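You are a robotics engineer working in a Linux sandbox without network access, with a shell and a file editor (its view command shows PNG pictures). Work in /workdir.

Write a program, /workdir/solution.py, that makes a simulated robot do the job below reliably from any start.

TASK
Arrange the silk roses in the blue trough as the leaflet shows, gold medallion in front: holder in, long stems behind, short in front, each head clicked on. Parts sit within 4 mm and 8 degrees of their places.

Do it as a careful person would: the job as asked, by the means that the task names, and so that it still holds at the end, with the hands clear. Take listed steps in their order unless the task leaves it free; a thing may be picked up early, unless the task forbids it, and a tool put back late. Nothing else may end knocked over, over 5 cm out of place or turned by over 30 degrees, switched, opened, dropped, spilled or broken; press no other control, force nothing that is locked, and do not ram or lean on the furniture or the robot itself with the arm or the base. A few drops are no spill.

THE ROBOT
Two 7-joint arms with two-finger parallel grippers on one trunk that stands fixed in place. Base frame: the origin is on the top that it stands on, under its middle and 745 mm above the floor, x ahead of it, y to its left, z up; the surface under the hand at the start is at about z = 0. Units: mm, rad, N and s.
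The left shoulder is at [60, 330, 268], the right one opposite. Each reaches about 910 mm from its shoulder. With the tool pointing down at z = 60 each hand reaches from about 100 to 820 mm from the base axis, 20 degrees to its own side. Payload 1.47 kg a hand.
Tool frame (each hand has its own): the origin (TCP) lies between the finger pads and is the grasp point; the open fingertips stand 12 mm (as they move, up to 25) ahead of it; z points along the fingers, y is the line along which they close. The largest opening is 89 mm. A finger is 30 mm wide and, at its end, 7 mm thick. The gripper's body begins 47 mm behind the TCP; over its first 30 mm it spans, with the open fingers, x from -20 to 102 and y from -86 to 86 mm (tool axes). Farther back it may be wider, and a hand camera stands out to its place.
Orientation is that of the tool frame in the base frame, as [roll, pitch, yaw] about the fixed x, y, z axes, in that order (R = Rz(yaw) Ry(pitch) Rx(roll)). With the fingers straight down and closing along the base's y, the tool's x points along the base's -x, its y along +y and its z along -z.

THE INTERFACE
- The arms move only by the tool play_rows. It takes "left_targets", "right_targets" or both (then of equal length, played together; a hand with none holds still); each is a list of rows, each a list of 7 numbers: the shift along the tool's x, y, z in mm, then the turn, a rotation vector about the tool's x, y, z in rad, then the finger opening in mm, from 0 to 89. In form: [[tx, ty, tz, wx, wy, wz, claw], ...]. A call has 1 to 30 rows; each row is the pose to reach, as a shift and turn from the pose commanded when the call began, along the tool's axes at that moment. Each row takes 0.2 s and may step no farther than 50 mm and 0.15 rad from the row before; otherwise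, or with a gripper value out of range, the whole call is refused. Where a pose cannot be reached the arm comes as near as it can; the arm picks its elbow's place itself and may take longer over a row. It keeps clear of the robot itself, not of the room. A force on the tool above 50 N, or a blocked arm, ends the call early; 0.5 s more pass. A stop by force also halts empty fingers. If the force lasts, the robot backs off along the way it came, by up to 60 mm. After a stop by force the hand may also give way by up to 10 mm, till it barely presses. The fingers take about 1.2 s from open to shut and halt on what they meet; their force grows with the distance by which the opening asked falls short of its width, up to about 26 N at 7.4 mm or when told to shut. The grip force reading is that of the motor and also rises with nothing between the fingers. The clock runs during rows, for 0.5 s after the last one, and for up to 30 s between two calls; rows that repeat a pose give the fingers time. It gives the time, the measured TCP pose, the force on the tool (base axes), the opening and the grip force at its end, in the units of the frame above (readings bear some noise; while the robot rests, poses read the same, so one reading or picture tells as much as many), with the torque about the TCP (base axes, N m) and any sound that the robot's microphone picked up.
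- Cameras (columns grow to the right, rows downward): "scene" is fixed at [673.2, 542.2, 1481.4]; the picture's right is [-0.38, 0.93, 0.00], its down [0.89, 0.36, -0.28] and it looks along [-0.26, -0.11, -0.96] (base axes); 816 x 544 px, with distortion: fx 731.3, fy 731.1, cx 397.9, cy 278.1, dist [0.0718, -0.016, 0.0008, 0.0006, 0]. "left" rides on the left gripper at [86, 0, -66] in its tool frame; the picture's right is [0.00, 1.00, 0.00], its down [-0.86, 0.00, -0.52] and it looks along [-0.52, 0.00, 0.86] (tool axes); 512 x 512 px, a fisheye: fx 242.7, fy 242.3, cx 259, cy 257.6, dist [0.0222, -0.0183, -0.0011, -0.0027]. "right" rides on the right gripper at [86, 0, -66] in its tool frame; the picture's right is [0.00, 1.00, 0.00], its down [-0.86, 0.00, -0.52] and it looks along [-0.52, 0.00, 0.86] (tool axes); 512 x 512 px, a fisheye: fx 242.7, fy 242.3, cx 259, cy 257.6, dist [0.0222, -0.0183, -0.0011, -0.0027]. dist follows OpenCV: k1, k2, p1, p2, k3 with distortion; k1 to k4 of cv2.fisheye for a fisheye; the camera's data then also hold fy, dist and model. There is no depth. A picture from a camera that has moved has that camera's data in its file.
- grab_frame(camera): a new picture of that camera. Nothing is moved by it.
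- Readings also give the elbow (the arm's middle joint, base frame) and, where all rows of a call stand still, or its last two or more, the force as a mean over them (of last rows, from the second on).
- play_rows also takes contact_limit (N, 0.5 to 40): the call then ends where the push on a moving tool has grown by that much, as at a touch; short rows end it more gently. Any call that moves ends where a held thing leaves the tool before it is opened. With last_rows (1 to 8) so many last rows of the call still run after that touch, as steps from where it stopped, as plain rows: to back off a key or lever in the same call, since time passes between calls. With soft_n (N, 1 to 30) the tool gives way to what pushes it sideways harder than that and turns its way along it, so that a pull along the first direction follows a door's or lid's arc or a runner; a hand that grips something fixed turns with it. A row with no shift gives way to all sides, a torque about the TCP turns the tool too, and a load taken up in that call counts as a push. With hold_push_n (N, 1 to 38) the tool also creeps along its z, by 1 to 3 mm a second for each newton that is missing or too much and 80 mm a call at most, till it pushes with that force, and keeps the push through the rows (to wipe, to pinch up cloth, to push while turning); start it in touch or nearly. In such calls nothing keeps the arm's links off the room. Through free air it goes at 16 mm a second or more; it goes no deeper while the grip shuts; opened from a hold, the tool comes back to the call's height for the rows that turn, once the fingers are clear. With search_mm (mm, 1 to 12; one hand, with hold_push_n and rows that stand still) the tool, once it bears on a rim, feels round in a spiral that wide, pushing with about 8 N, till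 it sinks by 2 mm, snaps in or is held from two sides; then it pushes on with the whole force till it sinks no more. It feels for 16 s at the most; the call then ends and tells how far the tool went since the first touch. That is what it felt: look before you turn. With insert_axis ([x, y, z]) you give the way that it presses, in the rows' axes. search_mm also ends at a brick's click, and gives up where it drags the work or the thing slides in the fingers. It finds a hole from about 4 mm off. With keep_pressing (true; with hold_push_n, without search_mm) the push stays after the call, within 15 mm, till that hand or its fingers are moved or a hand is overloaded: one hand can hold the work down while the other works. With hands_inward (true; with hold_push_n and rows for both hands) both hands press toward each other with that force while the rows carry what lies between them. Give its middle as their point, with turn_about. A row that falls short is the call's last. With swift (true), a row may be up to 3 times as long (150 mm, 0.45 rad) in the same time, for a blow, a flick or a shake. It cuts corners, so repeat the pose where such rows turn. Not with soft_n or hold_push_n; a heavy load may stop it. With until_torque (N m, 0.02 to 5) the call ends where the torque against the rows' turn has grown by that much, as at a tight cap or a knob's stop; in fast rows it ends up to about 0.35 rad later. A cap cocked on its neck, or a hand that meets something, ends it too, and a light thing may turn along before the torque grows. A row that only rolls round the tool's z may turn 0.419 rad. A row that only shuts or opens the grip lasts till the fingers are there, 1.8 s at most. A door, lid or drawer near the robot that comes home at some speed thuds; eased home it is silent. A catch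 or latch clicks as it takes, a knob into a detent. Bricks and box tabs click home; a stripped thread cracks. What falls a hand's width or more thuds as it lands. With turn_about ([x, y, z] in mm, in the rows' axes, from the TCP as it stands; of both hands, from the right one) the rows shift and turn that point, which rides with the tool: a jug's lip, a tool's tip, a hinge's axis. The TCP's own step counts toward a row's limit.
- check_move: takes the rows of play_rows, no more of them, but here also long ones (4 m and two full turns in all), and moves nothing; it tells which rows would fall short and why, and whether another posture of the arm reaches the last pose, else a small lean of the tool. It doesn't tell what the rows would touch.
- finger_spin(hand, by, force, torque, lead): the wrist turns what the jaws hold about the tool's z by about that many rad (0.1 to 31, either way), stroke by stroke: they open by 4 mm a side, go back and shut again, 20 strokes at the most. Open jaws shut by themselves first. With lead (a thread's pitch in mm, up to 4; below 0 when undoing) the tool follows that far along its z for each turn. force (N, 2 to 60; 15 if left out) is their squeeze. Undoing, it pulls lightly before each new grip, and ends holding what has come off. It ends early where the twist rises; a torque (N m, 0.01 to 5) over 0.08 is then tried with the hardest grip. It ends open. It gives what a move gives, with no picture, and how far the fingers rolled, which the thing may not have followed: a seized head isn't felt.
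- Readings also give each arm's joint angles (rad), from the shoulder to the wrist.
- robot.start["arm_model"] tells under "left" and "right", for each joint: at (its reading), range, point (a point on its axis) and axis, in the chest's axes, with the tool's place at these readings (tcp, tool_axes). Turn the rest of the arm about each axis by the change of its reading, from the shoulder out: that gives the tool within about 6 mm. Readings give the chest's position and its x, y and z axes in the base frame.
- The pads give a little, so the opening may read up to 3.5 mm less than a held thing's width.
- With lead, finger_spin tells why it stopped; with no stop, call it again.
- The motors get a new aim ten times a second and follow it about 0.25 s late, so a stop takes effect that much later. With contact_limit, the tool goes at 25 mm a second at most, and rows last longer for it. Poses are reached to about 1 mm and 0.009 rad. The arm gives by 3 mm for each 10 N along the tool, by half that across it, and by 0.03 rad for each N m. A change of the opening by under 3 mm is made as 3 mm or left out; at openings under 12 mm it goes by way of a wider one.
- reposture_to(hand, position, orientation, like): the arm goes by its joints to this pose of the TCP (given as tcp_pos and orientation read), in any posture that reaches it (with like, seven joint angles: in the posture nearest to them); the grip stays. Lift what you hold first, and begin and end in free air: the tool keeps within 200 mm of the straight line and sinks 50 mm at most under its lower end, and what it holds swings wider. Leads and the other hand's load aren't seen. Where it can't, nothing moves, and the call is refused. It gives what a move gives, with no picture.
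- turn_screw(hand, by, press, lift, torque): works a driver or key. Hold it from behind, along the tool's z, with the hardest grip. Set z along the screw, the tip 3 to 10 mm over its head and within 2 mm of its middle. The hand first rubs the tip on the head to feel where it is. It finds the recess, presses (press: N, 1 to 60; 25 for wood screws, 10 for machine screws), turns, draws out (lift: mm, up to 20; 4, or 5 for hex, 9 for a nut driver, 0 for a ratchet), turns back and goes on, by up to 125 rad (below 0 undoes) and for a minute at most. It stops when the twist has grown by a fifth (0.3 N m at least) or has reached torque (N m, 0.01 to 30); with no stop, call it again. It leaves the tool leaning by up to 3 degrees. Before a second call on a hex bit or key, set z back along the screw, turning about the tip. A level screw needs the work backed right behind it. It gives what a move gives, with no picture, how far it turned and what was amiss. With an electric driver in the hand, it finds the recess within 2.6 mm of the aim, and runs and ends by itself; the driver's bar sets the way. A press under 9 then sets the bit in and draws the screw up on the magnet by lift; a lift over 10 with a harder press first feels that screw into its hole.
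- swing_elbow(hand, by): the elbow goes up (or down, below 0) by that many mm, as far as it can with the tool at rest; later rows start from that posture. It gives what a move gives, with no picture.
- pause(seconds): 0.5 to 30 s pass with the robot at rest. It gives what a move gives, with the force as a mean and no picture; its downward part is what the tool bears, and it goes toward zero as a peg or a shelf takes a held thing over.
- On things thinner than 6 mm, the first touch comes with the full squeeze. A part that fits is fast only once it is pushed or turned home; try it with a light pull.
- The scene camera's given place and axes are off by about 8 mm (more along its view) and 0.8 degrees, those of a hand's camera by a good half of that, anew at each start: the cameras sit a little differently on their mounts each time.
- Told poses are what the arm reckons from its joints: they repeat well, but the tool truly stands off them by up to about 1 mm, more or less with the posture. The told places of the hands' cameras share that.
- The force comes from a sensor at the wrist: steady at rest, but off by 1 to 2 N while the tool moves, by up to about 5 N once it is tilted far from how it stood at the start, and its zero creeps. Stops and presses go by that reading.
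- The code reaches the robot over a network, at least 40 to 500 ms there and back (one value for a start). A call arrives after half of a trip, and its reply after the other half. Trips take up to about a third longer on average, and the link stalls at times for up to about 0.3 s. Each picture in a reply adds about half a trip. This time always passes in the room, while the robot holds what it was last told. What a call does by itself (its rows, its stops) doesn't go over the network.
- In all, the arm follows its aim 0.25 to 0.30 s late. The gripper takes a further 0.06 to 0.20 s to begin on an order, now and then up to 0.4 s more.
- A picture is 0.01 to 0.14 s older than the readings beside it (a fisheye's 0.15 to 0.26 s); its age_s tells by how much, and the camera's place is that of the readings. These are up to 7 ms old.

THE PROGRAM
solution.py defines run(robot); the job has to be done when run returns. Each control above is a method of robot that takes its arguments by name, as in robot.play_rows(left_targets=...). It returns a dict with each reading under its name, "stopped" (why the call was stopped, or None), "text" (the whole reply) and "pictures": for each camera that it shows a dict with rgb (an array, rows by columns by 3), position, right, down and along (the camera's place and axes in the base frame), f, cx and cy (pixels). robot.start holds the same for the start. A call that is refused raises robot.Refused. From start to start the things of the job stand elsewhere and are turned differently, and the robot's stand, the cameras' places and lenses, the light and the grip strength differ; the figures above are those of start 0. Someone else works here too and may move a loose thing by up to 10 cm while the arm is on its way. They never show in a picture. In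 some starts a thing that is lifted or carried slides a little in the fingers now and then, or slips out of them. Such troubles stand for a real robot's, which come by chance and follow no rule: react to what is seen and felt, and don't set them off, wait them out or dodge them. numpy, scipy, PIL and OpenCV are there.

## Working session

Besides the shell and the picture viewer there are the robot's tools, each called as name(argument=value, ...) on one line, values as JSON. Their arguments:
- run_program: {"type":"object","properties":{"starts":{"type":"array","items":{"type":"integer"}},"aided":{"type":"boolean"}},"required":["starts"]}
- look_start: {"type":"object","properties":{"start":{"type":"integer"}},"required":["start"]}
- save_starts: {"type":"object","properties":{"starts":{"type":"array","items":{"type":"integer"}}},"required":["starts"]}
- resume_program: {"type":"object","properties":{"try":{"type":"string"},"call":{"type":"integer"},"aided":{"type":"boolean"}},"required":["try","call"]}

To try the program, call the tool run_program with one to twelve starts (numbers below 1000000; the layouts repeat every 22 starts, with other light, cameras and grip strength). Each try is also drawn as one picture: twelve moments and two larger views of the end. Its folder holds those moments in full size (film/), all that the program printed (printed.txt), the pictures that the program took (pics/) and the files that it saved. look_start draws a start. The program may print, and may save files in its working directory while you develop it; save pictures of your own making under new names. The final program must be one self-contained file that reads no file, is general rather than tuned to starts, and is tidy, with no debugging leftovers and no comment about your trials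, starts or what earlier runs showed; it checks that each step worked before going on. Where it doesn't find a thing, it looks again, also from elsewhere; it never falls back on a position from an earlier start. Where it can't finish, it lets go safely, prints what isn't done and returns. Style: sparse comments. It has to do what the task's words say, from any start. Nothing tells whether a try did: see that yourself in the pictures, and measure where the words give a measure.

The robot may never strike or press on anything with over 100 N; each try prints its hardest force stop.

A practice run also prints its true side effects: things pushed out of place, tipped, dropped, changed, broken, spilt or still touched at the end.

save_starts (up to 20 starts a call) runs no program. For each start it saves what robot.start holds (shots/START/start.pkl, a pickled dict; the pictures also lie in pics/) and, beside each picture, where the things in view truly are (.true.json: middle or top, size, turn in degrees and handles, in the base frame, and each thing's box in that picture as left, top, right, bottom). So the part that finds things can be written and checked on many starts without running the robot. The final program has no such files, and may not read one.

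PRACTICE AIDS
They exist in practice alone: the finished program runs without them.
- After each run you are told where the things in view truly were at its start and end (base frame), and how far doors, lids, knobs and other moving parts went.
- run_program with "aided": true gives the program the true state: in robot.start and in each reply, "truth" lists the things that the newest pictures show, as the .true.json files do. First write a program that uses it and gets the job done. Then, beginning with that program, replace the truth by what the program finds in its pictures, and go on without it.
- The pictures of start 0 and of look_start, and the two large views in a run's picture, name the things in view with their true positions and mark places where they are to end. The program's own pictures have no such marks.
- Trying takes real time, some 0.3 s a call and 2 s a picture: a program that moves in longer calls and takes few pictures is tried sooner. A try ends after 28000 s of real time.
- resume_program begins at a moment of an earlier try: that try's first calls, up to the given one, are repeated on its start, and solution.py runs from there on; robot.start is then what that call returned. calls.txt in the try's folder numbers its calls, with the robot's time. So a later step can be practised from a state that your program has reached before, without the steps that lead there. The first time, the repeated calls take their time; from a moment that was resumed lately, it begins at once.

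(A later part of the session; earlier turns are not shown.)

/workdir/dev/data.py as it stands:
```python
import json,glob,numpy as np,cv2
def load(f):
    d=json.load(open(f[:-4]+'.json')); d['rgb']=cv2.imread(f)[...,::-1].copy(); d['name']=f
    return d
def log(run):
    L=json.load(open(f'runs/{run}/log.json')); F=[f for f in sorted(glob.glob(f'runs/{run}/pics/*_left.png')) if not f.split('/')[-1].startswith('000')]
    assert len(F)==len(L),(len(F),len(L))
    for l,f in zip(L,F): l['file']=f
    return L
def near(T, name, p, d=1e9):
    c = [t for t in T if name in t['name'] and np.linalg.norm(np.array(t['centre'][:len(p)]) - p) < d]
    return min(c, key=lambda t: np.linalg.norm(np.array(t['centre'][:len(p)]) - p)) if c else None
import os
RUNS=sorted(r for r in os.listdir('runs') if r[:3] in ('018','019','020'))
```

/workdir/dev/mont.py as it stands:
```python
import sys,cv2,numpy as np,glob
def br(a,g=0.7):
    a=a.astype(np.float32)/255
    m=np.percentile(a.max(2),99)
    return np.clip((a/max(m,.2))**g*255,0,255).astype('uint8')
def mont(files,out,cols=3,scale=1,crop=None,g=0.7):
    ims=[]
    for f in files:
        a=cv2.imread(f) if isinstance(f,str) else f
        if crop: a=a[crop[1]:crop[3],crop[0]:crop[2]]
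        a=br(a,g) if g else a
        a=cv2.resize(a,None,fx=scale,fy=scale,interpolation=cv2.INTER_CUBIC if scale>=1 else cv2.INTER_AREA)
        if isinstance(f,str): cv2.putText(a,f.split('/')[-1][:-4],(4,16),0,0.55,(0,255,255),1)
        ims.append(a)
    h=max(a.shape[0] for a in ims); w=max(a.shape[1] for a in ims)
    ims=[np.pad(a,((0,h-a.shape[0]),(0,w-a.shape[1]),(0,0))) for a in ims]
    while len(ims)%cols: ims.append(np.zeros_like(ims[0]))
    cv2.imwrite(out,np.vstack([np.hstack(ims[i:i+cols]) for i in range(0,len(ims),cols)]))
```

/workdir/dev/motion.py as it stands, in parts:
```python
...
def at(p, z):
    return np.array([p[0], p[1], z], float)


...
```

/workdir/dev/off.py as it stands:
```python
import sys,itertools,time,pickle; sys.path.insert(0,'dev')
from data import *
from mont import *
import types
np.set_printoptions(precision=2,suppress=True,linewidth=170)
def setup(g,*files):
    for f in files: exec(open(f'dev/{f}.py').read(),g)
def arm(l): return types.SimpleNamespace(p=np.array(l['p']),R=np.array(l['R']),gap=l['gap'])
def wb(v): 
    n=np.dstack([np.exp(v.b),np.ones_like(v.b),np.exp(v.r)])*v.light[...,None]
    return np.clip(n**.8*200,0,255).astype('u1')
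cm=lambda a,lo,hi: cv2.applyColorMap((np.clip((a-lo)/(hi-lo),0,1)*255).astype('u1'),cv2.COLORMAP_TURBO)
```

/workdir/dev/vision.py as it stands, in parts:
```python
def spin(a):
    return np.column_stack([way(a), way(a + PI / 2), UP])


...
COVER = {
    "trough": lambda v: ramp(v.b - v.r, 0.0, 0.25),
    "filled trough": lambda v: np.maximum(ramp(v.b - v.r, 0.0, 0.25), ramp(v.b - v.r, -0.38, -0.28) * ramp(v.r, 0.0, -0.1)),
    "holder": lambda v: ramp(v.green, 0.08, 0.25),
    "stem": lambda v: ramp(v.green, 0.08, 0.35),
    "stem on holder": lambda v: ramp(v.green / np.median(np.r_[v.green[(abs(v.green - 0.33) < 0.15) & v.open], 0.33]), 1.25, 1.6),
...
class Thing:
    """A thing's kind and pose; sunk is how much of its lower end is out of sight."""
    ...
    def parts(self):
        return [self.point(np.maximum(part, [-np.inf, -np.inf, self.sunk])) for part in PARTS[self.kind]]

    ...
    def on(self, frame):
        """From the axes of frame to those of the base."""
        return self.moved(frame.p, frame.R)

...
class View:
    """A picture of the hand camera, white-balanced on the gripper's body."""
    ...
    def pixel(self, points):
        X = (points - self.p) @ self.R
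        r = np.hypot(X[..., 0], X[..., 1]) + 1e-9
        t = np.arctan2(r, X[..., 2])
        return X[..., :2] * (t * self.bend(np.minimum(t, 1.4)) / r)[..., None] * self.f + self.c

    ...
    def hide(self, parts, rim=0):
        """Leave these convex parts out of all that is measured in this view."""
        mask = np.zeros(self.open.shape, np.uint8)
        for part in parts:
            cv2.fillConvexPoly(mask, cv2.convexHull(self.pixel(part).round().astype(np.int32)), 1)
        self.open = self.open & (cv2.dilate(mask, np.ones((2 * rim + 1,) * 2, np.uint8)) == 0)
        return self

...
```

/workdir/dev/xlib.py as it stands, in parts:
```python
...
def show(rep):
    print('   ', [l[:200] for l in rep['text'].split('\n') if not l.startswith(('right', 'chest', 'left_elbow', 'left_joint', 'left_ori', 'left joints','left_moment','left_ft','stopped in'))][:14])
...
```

run_program(starts=[36,38,24,28,31,37], aided=true)

```text
start 36: the program ran to its end; ended at 377 s after 244 calls; force stops 0; side effects: none; picture: runs/023_start36/film.png
truly, at the start (base frame, mm): blue flower trough middle [311.0, 327.0, 47.0], turned 91.0 degrees; green stem holder middle [456.0, 330.0, 43.0], turned 91.0 degrees; long rose stem middle [281.0, -21.0, 22.0], turned 55.0 degrees; long rose stem middle [291.0, 72.0, 73.0], turned -179.0 degrees; long rose stem middle [289.0, 147.0, 73.0], turned -179.0 degrees; short rose stem middle [422.0, -1.0, 56.0], turned -179.0 degrees; short rose stem middle [421.0, 74.0, 56.0], turned -179.0 degrees; short rose stem middle [419.0, 149.0, 56.0], turned -179.0 degrees; white silk rose middle [411.0, 586.0, 42.0], turned 91.0 degrees; red silk rose middle [292.0, 502.0, 42.0], turned 91.0 degrees; white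 silk rose middle [289.0, 666.0, 42.0], turned 91.0 degrees; pink silk rose middle [412.0, 504.0, 42.0], turned 91.0 degrees; yellow silk rose middle [409.0, 668.0, 42.0], turned 91.0 degrees; pink silk rose middle [291.0, 584.0, 42.0], turned 91.0 degrees; brown work board middle [356.0, 328.0, 16.0], turned 91.0 degrees; rose leaflet middle [9.0, 658.0, 133.0], turned 89.0 degrees
truly, at the end (base frame, mm): blue flower trough middle [311.0, 327.0, 47.0], turned 91.0 degrees; green stem holder middle [458.0, 329.0, 43.0], turned 94.0 degrees; long rose stem middle [270.0, -22.0, 20.0], turned 61.0 degrees; long rose stem middle [291.0, 72.0, 73.0], turned -179.0 degrees; long rose stem middle [289.0, 147.0, 73.0], turned -179.0 degrees; short rose stem middle [422.0, -1.0, 56.0], turned -179.0 degrees; short rose stem middle [421.0, 74.0, 56.0], turned -179.0 degrees; short rose stem middle [419.0, 149.0, 56.0], turned -179.0 degrees; white silk rose middle [411.0, 586.0, 42.0], turned 91.0 degrees; red silk rose middle [292.0, 502.0, 42.0], turned 91.0 degrees; white silk rose middle [289.0, 666.0, 42.0], turned 91.0 degrees; pink silk rose middle [412.0, 504.0, 42.0], turned 91.0 degrees; yellow silk rose middle [409.0, 668.0, 42.0], turned 91.0 degrees; pink silk rose middle [291.0, 584.0, 42.0], turned 91.0 degrees; brown work board middle [356.0, 328.0, 16.0], turned 91.0 degrees
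holder: it slipped out of the fingers (holder)
holder: the holder doesn't go into the trough
holder: the holder doesn't go into the trough
holder: the holder doesn't go into the trough
not done: holder
not done: stems and heads

start 38: the program ran to its end; ended at 145 s after 91 calls; force stops 0; side effects: none; picture: runs/023_start38/film.png
truly, at the start (base frame, mm): blue flower trough middle [300.0, 312.0, 47.0], turned 90.0 degrees; green stem holder middle [445.0, 312.0, 43.0], turned 90.0 degrees; long rose stem middle [276.0, -19.0, 73.0], turned -180.0 degrees; long rose stem middle [276.0, 56.0, 73.0], turned -180.0 degrees; long rose stem middle [275.0, 131.0, 73.0], turned -180.0 degrees; short rose stem middle [471.0, -80.0, 11.0], turned 58.0 degrees; short rose stem middle [406.0, 57.0, 56.0], turned -180.0 degrees; short rose stem middle [405.0, 132.0, 56.0], turned -180.0 degrees; white silk rose middle [404.0, 569.0, 42.0], turned 90.0 degrees; red silk rose middle [284.0, 486.0, 42.0], turned 90.0 degrees; white silk rose middle [283.0, 650.0, 42.0], turned 90.0 degrees; pink silk rose middle [404.0, 487.0, 42.0], turned 90.0 degrees; yellow silk rose middle [403.0, 651.0, 42.0], turned 90.0 degrees; pink silk rose middle [284.0, 568.0, 42.0], turned 90.0 degrees; rose leaflet middle [22.0, 658.0, 133.0], turned 97.0 degrees; brown work board middle [345.0, 312.0, 16.0], turned 90.0 degrees
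truly, at the end (base frame, mm): blue flower trough middle [300.0, 312.0, 47.0], turned 90.0 degrees; green stem holder middle [300.0, 311.0, 70.0], turned 90.0 degrees; long rose stem middle [276.0, -19.0, 73.0], turned -180.0 degrees; long rose stem middle [276.0, 56.0, 73.0], turned -180.0 degrees; long rose stem middle [275.0, 131.0, 73.0], turned -170.0 degrees; short rose stem middle [471.0, -80.0, 11.0], turned 58.0 degrees; short rose stem middle [406.0, 57.0, 56.0], turned -180.0 degrees; short rose stem middle [405.0, 132.0, 56.0], turned -180.0 degrees; white silk rose middle [404.0, 569.0, 42.0], turned 90.0 degrees; red silk rose middle [284.0, 486.0, 42.0], turned 90.0 degrees; white silk rose middle [283.0, 650.0, 42.0], turned 90.0 degrees; pink silk rose middle [404.0, 487.0, 42.0], turned 90.0 degrees; yellow silk rose middle [403.0, 651.0, 42.0], turned 90.0 degrees; pink silk rose middle [284.0, 568.0, 42.0], turned 90.0 degrees; brown work board middle [345.0, 312.0, 16.0], turned 90.0 degrees
Traceback (most recent call last):
  File "solution.py", line 1154, in run_
    _run(s)
    ~~~~^^^
  File "solution.py", line 1083, in run
    self.attempt(f"{kind} stem", lambda: self.plant(hole), lambda: hole in self.stems)
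    ~~~~~~~~~~~~^^^^^^^^^^^^^^^^^^^^^^^^^^^^^^^^^^^^^^^^^^^^^^^^^^^^^^^^^^^^^^^^^^^^^^
  File "solution.py", line 1056, in attempt
    step()
    ~~~~^^
  File "solution.py", line 1083, in <lambda>
    self.attempt(f"{kind} stem", lambda: self.plant(hole), lambda: hole in self.stems)
                                         ~~~~~~~~~~^^^^^^
  File "solution.py", line 976, in plant
    self.put_stem(hole)
    ~~~~~~~~~~~~~^^^^^^
  File "solution.py", line 1134, in g
    r = f(s, *a, **k); note(name, show(s, r)); return r
  File "solution.py", line 863, in put_stem
    turn = 0 if self.reaches(*self.tool_pose(upright(goal, 200))) else PI
                                             ~~~~~~~^^^^^^^^^^^
  File "solution.py", line 860, in <lambda>
    upright = lambda p, z: Thing(kind, at(p, z), spin(self.trough.yaw + turn))
                                                                        ^^^^
NameError: cannot access free variable 'turn' where it is not associated with a value in enclosing scope

start 24: the program ran to its end; ended at 443 s after 286 calls; force stops 0; side effects: none; picture: runs/023_start24/film.png
truly, at the start (base frame, mm): blue flower trough middle [305.0, 311.0, 47.0], turned 89.0 degrees; green stem holder middle [450.0, 308.0, 43.0], turned 89.0 degrees; long rose stem middle [272.0, -18.0, 73.0], turned 179.0 degrees; long rose stem middle [274.0, 57.0, 73.0], turned 179.0 degrees; long rose stem middle [276.0, 132.0, 73.0], turned 179.0 degrees; short rose stem middle [402.0, -21.0, 56.0], turned 179.0 degrees; short rose stem middle [404.0, 54.0, 56.0], turned 179.0 degrees; short rose stem middle [406.0, 129.0, 56.0], turned 179.0 degrees; white silk rose middle [416.0, 566.0, 42.0], turned 89.0 degrees; red silk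 rose middle [295.0, 487.0, 42.0], turned 89.0 degrees; white silk rose middle [299.0, 651.0, 42.0], turned 89.0 degrees; pink silk rose middle [414.0, 484.0, 42.0], turned 89.0 degrees; yellow silk rose middle [419.0, 648.0, 42.0], turned 89.0 degrees; pink silk rose middle [297.0, 569.0, 42.0], turned 89.0 degrees; brown work board middle [350.0, 310.0, 16.0], turned 89.0 degrees
truly, at the end (base frame, mm): blue flower trough middle [305.0, 311.0, 47.0], turned 89.0 degrees; green stem holder middle [453.0, 306.0, 43.0], turned 94.0 degrees; long rose stem middle [272.0, -18.0, 73.0], turned 179.0 degrees; long rose stem middle [274.0, 57.0, 73.0], turned 179.0 degrees; long rose stem middle [276.0, 132.0, 73.0], turned 179.0 degrees; short rose stem middle [402.0, -21.0, 56.0], turned 179.0 degrees; short rose stem middle [404.0, 54.0, 56.0], turned 179.0 degrees; short rose stem middle [406.0, 129.0, 56.0], turned 179.0 degrees; white silk rose middle [417.0, 566.0, 42.0], turned 89.0 degrees; red silk rose middle [295.0, 487.0, 42.0], turned 89.0 degrees; white silk rose middle [299.0, 651.0, 42.0], turned 89.0 degrees; pink silk rose middle [414.0, 484.0, 42.0], turned 89.0 degrees; yellow silk rose middle [419.0, 648.0, 42.0], turned 89.0 degrees; pink silk rose middle [297.0, 569.0, 42.0], turned 89.0 degrees; brown work board middle [350.0, 310.0, 16.0], turned 89.0 degrees
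holder: the holder doesn't go into the trough
holder: the holder doesn't go into the trough
holder: the holder doesn't go into the trough
holder: the holder doesn't go into the trough
not done: holder
not done: stems and heads

start 28: the program ran to its end; ended at 460 s after 327 calls; force stops 0; side effects: none; picture: runs/023_start28/film.png
truly, at the start (base frame, mm): blue flower trough middle [304.0, 350.0, 47.0], turned 93.0 degrees; green stem holder middle [446.0, 337.0, 43.0], turned 89.0 degrees; long rose stem middle [270.0, 11.0, 73.0], turned 179.0 degrees; long rose stem middle [271.0, 86.0, 73.0], turned 179.0 degrees; long rose stem middle [273.0, 161.0, 73.0], turned 179.0 degrees; short rose stem middle [400.0, 8.0, 56.0], turned 179.0 degrees; short rose stem middle [401.0, 83.0, 56.0], turned 179.0 degrees; short rose stem middle [403.0, 158.0, 56.0], turned 179.0 degrees; white silk rose middle [412.0, 595.0, 42.0], turned 89.0 degrees; red silk rose middle [290.0, 515.0, 42.0], turned 89.0 degrees; white silk rose middle [293.0, 679.0, 42.0], turned 89.0 degrees; pink silk rose middle [410.0, 513.0, 42.0], turned 89.0 degrees; yellow silk rose middle [413.0, 677.0, 42.0], turned 89.0 degrees; pink silk rose middle [292.0, 597.0, 42.0], turned 89.0 degrees; rose leaflet middle [-43.0, 611.0, 133.0], turned 91.0 degrees
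truly, at the end (base frame, mm): blue flower trough middle [304.0, 350.0, 47.0], turned 93.0 degrees; green stem holder middle [450.0, 341.0, 43.0], turned 83.0 degrees; long rose stem middle [270.0, 11.0, 73.0], turned 179.0 degrees; long rose stem middle [271.0, 86.0, 73.0], turned 179.0 degrees; long rose stem middle [273.0, 161.0, 73.0], turned 179.0 degrees; short rose stem middle [400.0, 8.0, 56.0], turned 179.0 degrees; short rose stem middle [401.0, 83.0, 56.0], turned 179.0 degrees; short rose stem middle [403.0, 158.0, 56.0], turned 179.0 degrees; white silk rose middle [412.0, 595.0, 42.0], turned 89.0 degrees; red silk rose middle [290.0, 515.0, 42.0], turned 89.0 degrees; white silk rose middle [293.0, 679.0, 42.0], turned 89.0 degrees; pink silk rose middle [410.0, 513.0, 42.0], turned 89.0 degrees; yellow silk rose middle [413.0, 677.0, 42.0], turned 89.0 degrees; pink silk rose middle [292.0, 597.0, 42.0], turned 89.0 degrees; brown work board middle [347.0, 339.0, 16.0], turned 89.0 degrees
finding the trough: the medallion isn't seen
holder: the holder doesn't go into the trough
holder: the holder doesn't go into the trough
holder: the holder doesn't go into the trough
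holder: the holder doesn't go into the trough
not done: holder
not done: stems and heads

start 31: the program ran to its end; ended at 164 s after 111 calls; force stops 0; side effects: none; picture: runs/023_start31/film.png
truly, at the start (base frame, mm): blue flower trough middle [303.0, 331.0, 47.0], turned 87.0 degrees; green stem holder middle [448.0, 323.0, 43.0], turned 87.0 degrees; long rose stem middle [260.0, 2.0, 73.0], turned 177.0 degrees; long rose stem middle [264.0, 77.0, 73.0], turned 177.0 degrees; long rose stem middle [268.0, 152.0, 73.0], turned 177.0 degrees; short rose stem middle [370.0, -22.0, 56.0], turned -40.0 degrees; short rose stem middle [394.0, 70.0, 56.0], turned 177.0 degrees; short rose stem middle [396.0, 161.0, 56.0], turned 15.0 degrees; white silk rose middle [422.0, 581.0, 42.0], turned 87.0 degrees; red silk rose middle [298.0, 506.0, 42.0], turned 87.0 degrees; white silk rose middle [307.0, 670.0, 42.0], turned 87.0 degrees; pink silk rose middle [418.0, 500.0, 42.0], turned 87.0 degrees; yellow silk rose middle [427.0, 663.0, 42.0], turned 87.0 degrees; pink silk rose middle [303.0, 588.0, 42.0], turned 87.0 degrees; brown work board middle [348.0, 328.0, 16.0], turned 87.0 degrees
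truly, at the end (base frame, mm): blue flower trough middle [303.0, 331.0, 47.0], turned 87.0 degrees; green stem holder middle [305.0, 330.0, 70.0], turned 87.0 degrees; long rose stem middle [260.0, 2.0, 73.0], turned 177.0 degrees; long rose stem middle [264.0, 77.0, 73.0], turned 177.0 degrees; long rose stem middle [268.0, 152.0, 73.0], turned -172.0 degrees; short rose stem middle [370.0, -22.0, 56.0], turned -40.0 degrees; short rose stem middle [394.0, 70.0, 56.0], turned 177.0 degrees; short rose stem middle [396.0, 161.0, 56.0], turned 15.0 degrees; white silk rose middle [422.0, 581.0, 42.0], turned 87.0 degrees; red silk rose middle [298.0, 506.0, 42.0], turned 87.0 degrees; white silk rose middle [307.0, 670.0, 42.0], turned 87.0 degrees; pink silk rose middle [418.0, 500.0, 42.0], turned 87.0 degrees; yellow silk rose middle [427.0, 663.0, 42.0], turned 87.0 degrees; pink silk rose middle [303.0, 588.0, 42.0], turned 87.0 degrees; brown work board middle [348.0, 328.0, 16.0], turned 87.0 degrees
Traceback (most recent call last):
  File "solution.py", line 1154, in run_
    _run(s)
    ~~~~^^^
  File "solution.py", line 1083, in run
    self.attempt(f"{kind} stem", lambda: self.plant(hole), lambda: hole in self.stems)
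    ~~~~~~~~~~~~^^^^^^^^^^^^^^^^^^^^^^^^^^^^^^^^^^^^^^^^^^^^^^^^^^^^^^^^^^^^^^^^^^^^^^
  File "solution.py", line 1056, in attempt
    step()
    ~~~~^^
  File "solution.py", line 1083, in <lambda>
    self.attempt(f"{kind} stem", lambda: self.plant(hole), lambda: hole in self.stems)
                                         ~~~~~~~~~~^^^^^^
  File "solution.py", line 976, in plant
    self.put_stem(hole)
    ~~~~~~~~~~~~~^^^^^^
  File "solution.py", line 1134, in g
    r = f(s, *a, **k); note(name, show(s, r)); return r
  File "solution.py", line 863, in put_stem
    turn = 0 if self.reaches(*self.tool_pose(upright(goal, 200))) else PI
                                             ~~~~~~~^^^^^^^^^^^
  File "solution.py", line 860, in <lambda>
    upright = lambda p, z: Thing(kind, at(p, z), spin(self.trough.yaw + turn))
                                                                        ^^^^
NameError: cannot access free variable 'turn' where it is not associated with a value in enclosing scope

start 37: the program ran to its end; ended at 494 s after 356 calls; force stops 0; side effects: none; picture: runs/023_start37/film.png
truly, at the start (base frame, mm): blue flower trough middle [287.0, 340.0, 47.0], turned -102.0 degrees; green stem holder middle [439.0, 308.0, 43.0], turned 87.0 degrees; long rose stem middle [251.0, -11.0, 73.0], turned 177.0 degrees; long rose stem middle [255.0, 64.0, 73.0], turned 177.0 degrees; long rose stem middle [259.0, 138.0, 73.0], turned 177.0 degrees; short rose stem middle [381.0, -19.0, 56.0], turned 177.0 degrees; short rose stem middle [385.0, 56.0, 56.0], turned 177.0 degrees; short rose stem middle [389.0, 131.0, 56.0], turned 177.0 degrees; white silk rose middle [414.0, 567.0, 42.0], turned 87.0 degrees; red silk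 rose middle [290.0, 492.0, 42.0], turned 87.0 degrees; white silk rose middle [299.0, 656.0, 42.0], turned 87.0 degrees; pink silk rose middle [409.0, 485.0, 42.0], turned 87.0 degrees; yellow silk rose middle [419.0, 649.0, 42.0], turned 87.0 degrees; pink silk rose middle [294.0, 574.0, 42.0], turned 87.0 degrees; rose leaflet middle [33.0, 667.0, 133.0], turned 91.0 degrees; brown work board middle [340.0, 314.0, 16.0], turned 87.0 degrees
truly, at the end (base frame, mm): blue flower trough middle [287.0, 340.0, 47.0], turned -102.0 degrees; green stem holder middle [285.0, 340.0, 70.0], turned 78.0 degrees; long rose stem middle [251.0, -11.0, 73.0], turned 177.0 degrees; long rose stem middle [255.0, 63.0, 73.0], turned 177.0 degrees; long rose stem middle [259.0, 139.0, 73.0], turned 178.0 degrees; short rose stem middle [381.0, -19.0, 56.0], turned 177.0 degrees; short rose stem middle [385.0, 56.0, 56.0], turned 177.0 degrees; short rose stem middle [389.0, 131.0, 56.0], turned 177.0 degrees; white silk rose middle [414.0, 567.0, 42.0], turned 87.0 degrees; red silk rose middle [290.0, 492.0, 42.0], turned 87.0 degrees; white silk rose middle [299.0, 656.0, 42.0], turned 87.0 degrees; pink silk rose middle [409.0, 485.0, 42.0], turned 87.0 degrees; yellow silk rose middle [419.0, 649.0, 42.0], turned 87.0 degrees; pink silk rose middle [294.0, 574.0, 42.0], turned 87.0 degrees; brown work board middle [340.0, 314.0, 16.0], turned 87.0 degrees
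holder: the holder doesn't go into the trough
holder: the holder doesn't go into the trough
holder: the holder doesn't go into the trough
Traceback (most recent call last):
  File "solution.py", line 1154, in run_
    _run(s)
    ~~~~^^^
  File "solution.py", line 1083, in run
    self.attempt(f"{kind} stem", lambda: self.plant(hole), lambda: hole in self.stems)
    ~~~~~~~~~~~~^^^^^^^^^^^^^^^^^^^^^^^^^^^^^^^^^^^^^^^^^^^^^^^^^^^^^^^^^^^^^^^^^^^^^^
  File "solution.py", line 1056, in attempt
    step()
    ~~~~^^
  File "solution.py", line 1083, in <lambda>
    self.attempt(f"{kind} stem", lambda: self.plant(hole), lambda: hole in self.stems)
                                         ~~~~~~~~~~^^^^^^
  File "solution.py", line 976, in plant
    self.put_stem(hole)
    ~~~~~~~~~~~~~^^^^^^
  File "solution.py", line 1134, in g
    r = f(s, *a, **k); note(name, show(s, r)); return r
  File "solution.py", line 863, in put_stem
    turn = 0 if self.reaches(*self.tool_pose(upright(goal, 200))) else PI
                                             ~~~~~~~^^^^^^^^^^^
  File "solution.py", line 860, in <lambda>
    upright = lambda p, z: Thing(kind, at(p, z), spin(self.trough.yaw + turn))
                                                                        ^^^^
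NameError: cannot access free variable 'turn' where it is not associated with a value in enclosing scope
```

```bash
cd /workdir && cat > dev/show.sh <<'E'
# usage: show.sh run from to
awk -v a=$2 -v b=$3 '$1+0>=a && $1+0<=b' runs/$1/dbg.txt | grep -v "survey<" | sed 's/\["stopped in row \([0-9]*\) (left hand): the force on the tool.*/STOP \1/; s/ spill [0-9.-]*//' | tr -s ' ' | cut -c1-${4:-150}
E
sh dev/show.sh 023_start36 75 175; echo; sh dev/show.sh 023_start24 75 125
```

```text
 75.6 X [456.6 331. 103. ] [0.1 0. 0. ] ['stopped in row 1 (left hand): the held thing left the tool; the commanded pose is now the measured one']
 75.6 look 18 track<put_holder [456.6 331. 103. ] 1.6 0.0
 75.6 fit track trough [309.18 325.27 0. ] d [-1.08 -1.64 0. ] dyaw -1.7 share 0.94 err [-1.82 -1.73 0. ] yaw -0.7 tilt 0.0/0
 75.6 fit track trough [309.18 325.29 0. ] d [-0. 0.02 0. ] dyaw 0.1 share 0.94 err [-1.82 -1.71 0. ] yaw -0.7 tilt 0.0/0
 78.7 TROUBLE it slipped out of the fingers (holder)
 83.5 look 19 track<overlook [309.2 265.5 214.7] 1.58 88.7
 83.5 fit track trough [310.99 326.86 0. ] d [1.81 1.57 0. ] dyaw 1.6 share 0.98 err [-0.01 -0.14 0. ] yaw 0.9 tilt 0.0/0
 83.5 fit track trough [310.91 326.92 0. ] d [-0.08 0.05 0. ] dyaw -0.0 share 0.98 err [-0.09 -0.08 0. ] yaw 0.9 tilt 0.0/0
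 85.0 look 20 track<overlook [312.6 266.6 215.1] 1.61 88.7
 85.0 fit track trough [310.43 326.89 0. ] d [-0.47 -0.03 0. ] dyaw 0.0 share 0.98 err [-0.57 -0.11 0. ] yaw 0.9 tilt 0.0/0
 85.0 look 21 overlook<put_holder [312.6 266.6 215.1] 1.61 88.7
 85.0 fit overlook trough [310.45 326.83 0. ] d [-0.46 -0.09 0. ] dyaw 0.1 share 0.98 err [-0.55 -0.17 -0. ] yaw 0.9 tilt 0.0/0
 92.0 look 22 put_holder<g [455.3 330. 149.1] 1.6 88.7
 98.3 look 23 put_holder<g [458.4 330.1 149.9] 1.61 88.7
 104.7 take holder [ 0.54 -0. 27.9 ] gap 9.9
 108.1 look 24 track<put_holder [457.8 330.2 227.9] 1.62 9.9
 108.1 fit track trough [310.68 324.11 0. ] d [ 0.23 -2.72 0. ] dyaw -0.1 share 0.95 err [-0.32 -2.89 0. ] yaw 0.8 tilt 0.0/0
 108.1 fit track trough [310.7 324.07 0. ] d [ 0.03 -0.04 0. ] dyaw -0.0 share 0.96 err [-0.3 -2.93 0. ] yaw 0.8 tilt 0.0/0
 112.4 look 25 put_holder<g [310.3 323.6 227.7] 1.6 9.9
 112.4 fit put_holder holder [310.72 324.32 198.83] d [ 0.56 0.19 -0.98] dyaw 1.4 share 0.99 err [-0.23 0.34 -1.17] yaw 0.7 tilt 0.3/0
 115.7 look 26 put_holder<g [310.7 323.6 179.6] 1.59 9.9
 115.7 fit put_holder holder [311.39 323.61 150.52] d [ 0.27 -0.7 -0.2 ] dyaw -0.1 share 0.98 err [ 0.39 -0.4 -1.48] yaw 0.7 tilt 0.1/0
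 119.5 X [310.1 324.7 153.7] [-0.3 0.4 -0.5] STOP 6
 124.8 look 27 track<put_holder [458. 330. 228.] 1.61 9.9
 124.8 fit track trough [310.32 324.3 0. ] d [-0.38 0.23 0. ] dyaw -0.0 share 0.98 err [-0.68 -2.7 0. ] yaw 0.8 tilt 0.0/0
 128.9 look 28 put_holder<g [310.6 323.9 228.2] 1.6 9.9
 128.9 fit put_holder holder [311. 323.21 190.91] d [-0.48 -0.63 -8.22] dyaw 0.2 share 0.98 err [ 1.07 0.04 -2.09] yaw 0.8 tilt 1.1/1
 131.9 look 29 put_holder<g [310.1 324.3 186.8] 1.58 9.9
 131.9 fit put_holder holder [310.55 324.11 150.05] d [ 0.34 -0.28 0.55] dyaw -0.2 share 0.98 err [ 0.55 -0.85 -1.95] yaw 0.6 tilt 0.2/0
 135.7 X [310.6 324.6 161.7] [ 0.3 0.2 -1.2] STOP 6
 141.2 look 30 track<put_holder [457.7 330.3 228.3] 1.61 9.9
 141.2 fit track trough [311.06 324.24 0. ] d [0.36 0.17 0. ] dyaw -0.3 share 0.96 err [ 0.06 -2.76 0. ] yaw 0.6 tilt 0.0/0
 145.4 look 31 put_holder<g [310.2 324.2 228.1] 1.6 9.9
 145.4 fit put_holder holder [311.28 323.24 187.55] d [ 0.42 -0.12 -3.81] dyaw 0.1 share 0.98 err [ 0.35 0.05 -1.45] yaw 0.7 tilt 1.2/1
 148.2 look 32 put_holder<g [310.4 323.9 190.5] 1.58 9.9
 148.2 fit put_holder holder [310.86 323.9 150.32] d [-0.39 0.13 0.39] dyaw -0.0 share 0.98 err [ 0.8 -0.13 -1.68] yaw 0.6 tilt 0.4/0
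 151.9 X [309.6 324.3 165.2] [-0.4 0.5 -0.3] STOP 6
 157.2 look 33 track<put_holder [457.5 329.8 228. ] 1.61 9.9
 157.2 fit track trough [309.71 324.51 0. ] d [-1. 0.44 0. ] dyaw -1.1 share 0.97 err [-1.29 -2.49 0. ] yaw -0.3 tilt 0.0/0
 157.2 fit track trough [309.62 324.53 0. ] d [-0.09 0.02 0. ] dyaw -0.0 share 0.96 err [-1.38 -2.47 0. ] yaw -0.3 tilt 0.0/0
 157.2 TROUBLE the holder doesn't go into the trough
 172.0 X [456.6 329.9 93.7] [ 0.2 -0.3 -0.5] STOP 13

 77.9 look 19 track<put_holder [449.8 308.7 228.5] 1.57 9.9
 77.9 fit track trough [304.01 307.81 0. ] d [ 0.46 -3.83 0. ] dyaw -0.3 share 0.93 err [-0.99 -3.19 0. ] yaw 0.4 tilt 0.0/0
 77.9 fit track trough [304.05 307.78 0. ] d [ 0.04 -0.03 0. ] dyaw 0.0 share 0.93 err [-0.95 -3.22 0. ] yaw 0.5 tilt 0.0/0
 82.3 look 20 put_holder<g [304.2 308. 228.2] 1.56 9.9
 82.3 fit put_holder holder [304.27 308.29 198.79] d [ 0.02 -0.24 -0.71] dyaw 1.6 share 0.99 err [-0.77 0.28 -0.21] yaw 1.1 tilt 0.2/0
 85.6 look 21 put_holder<g [303.6 307.4 179. ] 1.53 9.9
 85.6 fit put_holder holder [303.91 307.79 150.31] d [0.17 0.11 0.72] dyaw -0.3 share 0.99 err [-0.13 -0.21 -0.69] yaw 1.0 tilt 0.2/0
 89.2 X [304.3 307.4 156.7] [ 0.4 -0.2 -1.1] STOP 5
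 94.4 look 22 track<put_holder [449.9 307.9 228.2] 1.56 9.9
 94.4 fit track trough [304.1 307.52 0. ] d [ 0.05 -0.26 0. ] dyaw -0.0 share 0.95 err [-0.9 -3.48 0. ] yaw 0.5 tilt 0.0/0
 98.8 look 23 put_holder<g [303.7 307.8 228.2] 1.56 9.9
 98.8 fit put_holder holder [303.79 308.34 199.18] d [-0.09 -0. -0.33] dyaw 0.2 share 0.99 err [-0.23 0.39 -0.82] yaw 1.1 tilt 0.3/0
 102.1 look 24 put_holder<g [303.9 307.2 179. ] 1.54 9.9
 102.1 fit put_holder holder [304.57 307.71 149.61] d [ 0.37 0.18 -0.37] dyaw -0.1 share 0.99 err [-0.42 0.71 -0.39] yaw 1.4 tilt 0.1/0
 105.9 X [304. 307.9 155.2] [-0.1 0.5 -0.7] STOP 6
 111.0 look 25 track<put_holder [449.6 308.1 228.4] 1.56 9.9
 111.0 fit track trough [303.61 307.74 0. ] d [-0.44 -0.03 0. ] dyaw -0.1 share 0.94 err [-1.39 -3.26 0. ] yaw 0.4 tilt 0.0/0
 115.5 look 26 put_holder<g [304.1 307.1 228. ] 1.56 9.9
 115.5 fit put_holder holder [304.15 308.01 193.84] d [-0.43 0.18 -4.76] dyaw 0.1 share 0.99 err [ 0.09 -0.01 -1.16] yaw 0.8 tilt 0.4/0
 118.5 look 27 put_holder<g [303.9 307.4 184.6] 1.54 9.9
 118.5 fit put_holder holder [303.82 308.02 149.99] d [-0.28 -0.12 -0.45] dyaw -0.1 share 0.99 err [-0.2 -0.06 -1.01] yaw 0.7 tilt 0.5/1
 122.1 X [304.3 307.1 161.8] [ 0.2 -0.4 -1.4] STOP 5
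```

```bash
cd /workdir && cat > dev/w7.py <<'E'
from off import *
setup(globals(),'motion','vision')
ims=[]
for run,i in (('023_start36',24),('023_start24',19),('023_start28',None)):
    L=log(run)
    if i is None: i=[k for k,l in enumerate(L) if l['tag']=='track<put_holder'][0]
    l=L[i]; v=View(load(l['file']),arm(l),np.array(l['mount'])); a=Thing('x',l['p'],np.array(l['R']))
    held=Thing(l['held'][0],l['held'][1],np.array(l['held'][2])).on(a); v.hide(held.parts(),3)
    t=near(l['truth'],'trough',[300,300]); tr=Thing('trough',at(t['centre'],0),spin(math.radians(t['yaw'])))
    im=wb(v); c=COVER['trough'](v); im2=cm(c,0,1); im2[~v.open]//=2
    for m in (im,im2): cv2.polylines(m,[cv2.convexHull(v.pixel(tr.parts()[0]).round().astype(np.int32))],1,(0,0,255),1)
    ims.append(np.vstack([im[:420],im2[:420]]))
cv2.imwrite('v/a.png',np.hstack(ims))
E
python dev/w7.py; sh dev/show.sh 023_start28 40 140 | grep -v "look"|head -20
```

```text
 43.0 calibrate 6 [ -7.89 3.58 2.95 3.25 42.87 -69.46] 0.2183950861470975 err [0.46 0.18 0. ] yaw 4.6 tilt 0.0/0
 43.0 fit spot_trough trough [301.02 342.04 0. ] d [-1.83 0.28 0. ] dyaw 5.1 share 0.95 err [-2.98 -7.96 0. ] yaw 3.0 tilt 0.0/0
 46.1 fit track trough [297.75 350.08 0. ] d [-3.27 8.04 0. ] dyaw 1.6 share 0.98 err [-6.25 0.08 0. ] yaw 4.7 tilt 0.0/0
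 46.1 fit track trough [297.77 350.01 0. ] d [ 0.02 -0.06 0. ] dyaw 0.0 share 0.98 err [-6.23 0.01 0. ] yaw 4.7 tilt 0.0/0
 47.3 fit track trough [299.46 349.8 0. ] d [ 1.69 -0.22 0. ] dyaw 0.0 share 0.98 err [-4.54 -0.2 0. ] yaw 4.7 tilt 0.0/0
 64.7 TROUBLE the medallion isn't seen
 99.9 calibrate 6 [ 1.42 3.13 2.92 2.32 -15.3 23.98] 0.2450485072816305 err [ 0.34 -0.17 0. ] yaw -1.7 tilt 0.0/0
 99.9 fit spot_trough trough [303.55 351.7 0. ] d [-0.53 -1.08 0. ] dyaw -1.8 share 0.98 err [-0.45 1.7 -0. ] yaw -1.1 tilt 0.0/0
 102.9 fit track trough [304.97 349.54 0. ] d [ 1.43 -2.16 0. ] dyaw -0.4 share 0.98 err [ 0.97 -0.46 -0. ] yaw -1.5 tilt 0.0/0
 102.9 fit track trough [304.94 349.54 0. ] d [-0.03 -0. 0. ] dyaw -0.0 share 0.98 err [ 0.94 -0.46 -0. ] yaw -1.5 tilt 0.0/0
 104.2 fit track trough [305.56 349.79 0. ] d [0.62 0.25 0. ] dyaw -0.1 share 0.98 err [ 1.56 -0.21 -0. ] yaw -1.6 tilt 0.0/0
 106.8 prepare [ 1.42 3.13 2.92 2.32 -15.3 23.98] trough [305.42 349.76 0. ] 91.4
 110.2 fit track trough [306.59 349.5 0. ] d [ 1.16 -0.26 0. ] dyaw -0.1 share 0.97 err [ 2.59 -0.5 -0. ] yaw -1.6 tilt 0.0/0
 122.8 take holder [ 0.08 -0. 27.9 ] gap 10.1
 125.9 fit track trough [302.86 352.67 0. ] d [-2.61 2.79 0. ] dyaw 0.2 share 0.97 err [-1.14 2.67 -0. ] yaw -1.4 tilt 0.0/0
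 125.9 fit track trough [302.86 352.68 0. ] d [-0. 0.01 0. ] dyaw -0.0 share 0.97 err [-1.14 2.68 -0. ] yaw -1.4 tilt 0.0/0
 129.7 fit put_holder holder [303.34 352.64 199.16] d [ 0.29 -0.05 -0.74] dyaw -1.0 share 0.98 err [ 0.34 -0.32 -0.84] yaw -1.7 tilt 0.2/0
 132.6 fit put_holder holder [302.44 352.55 149.65] d [-0.09 -0.17 -0.31] dyaw -0.1 share 0.98 err [ 0.55 -0.39 -1.35] yaw -1.7 tilt 0.7/0
 135.9 X [303.2 353. 155.7] [ 0. -0.7 -0.5] STOP 5
```

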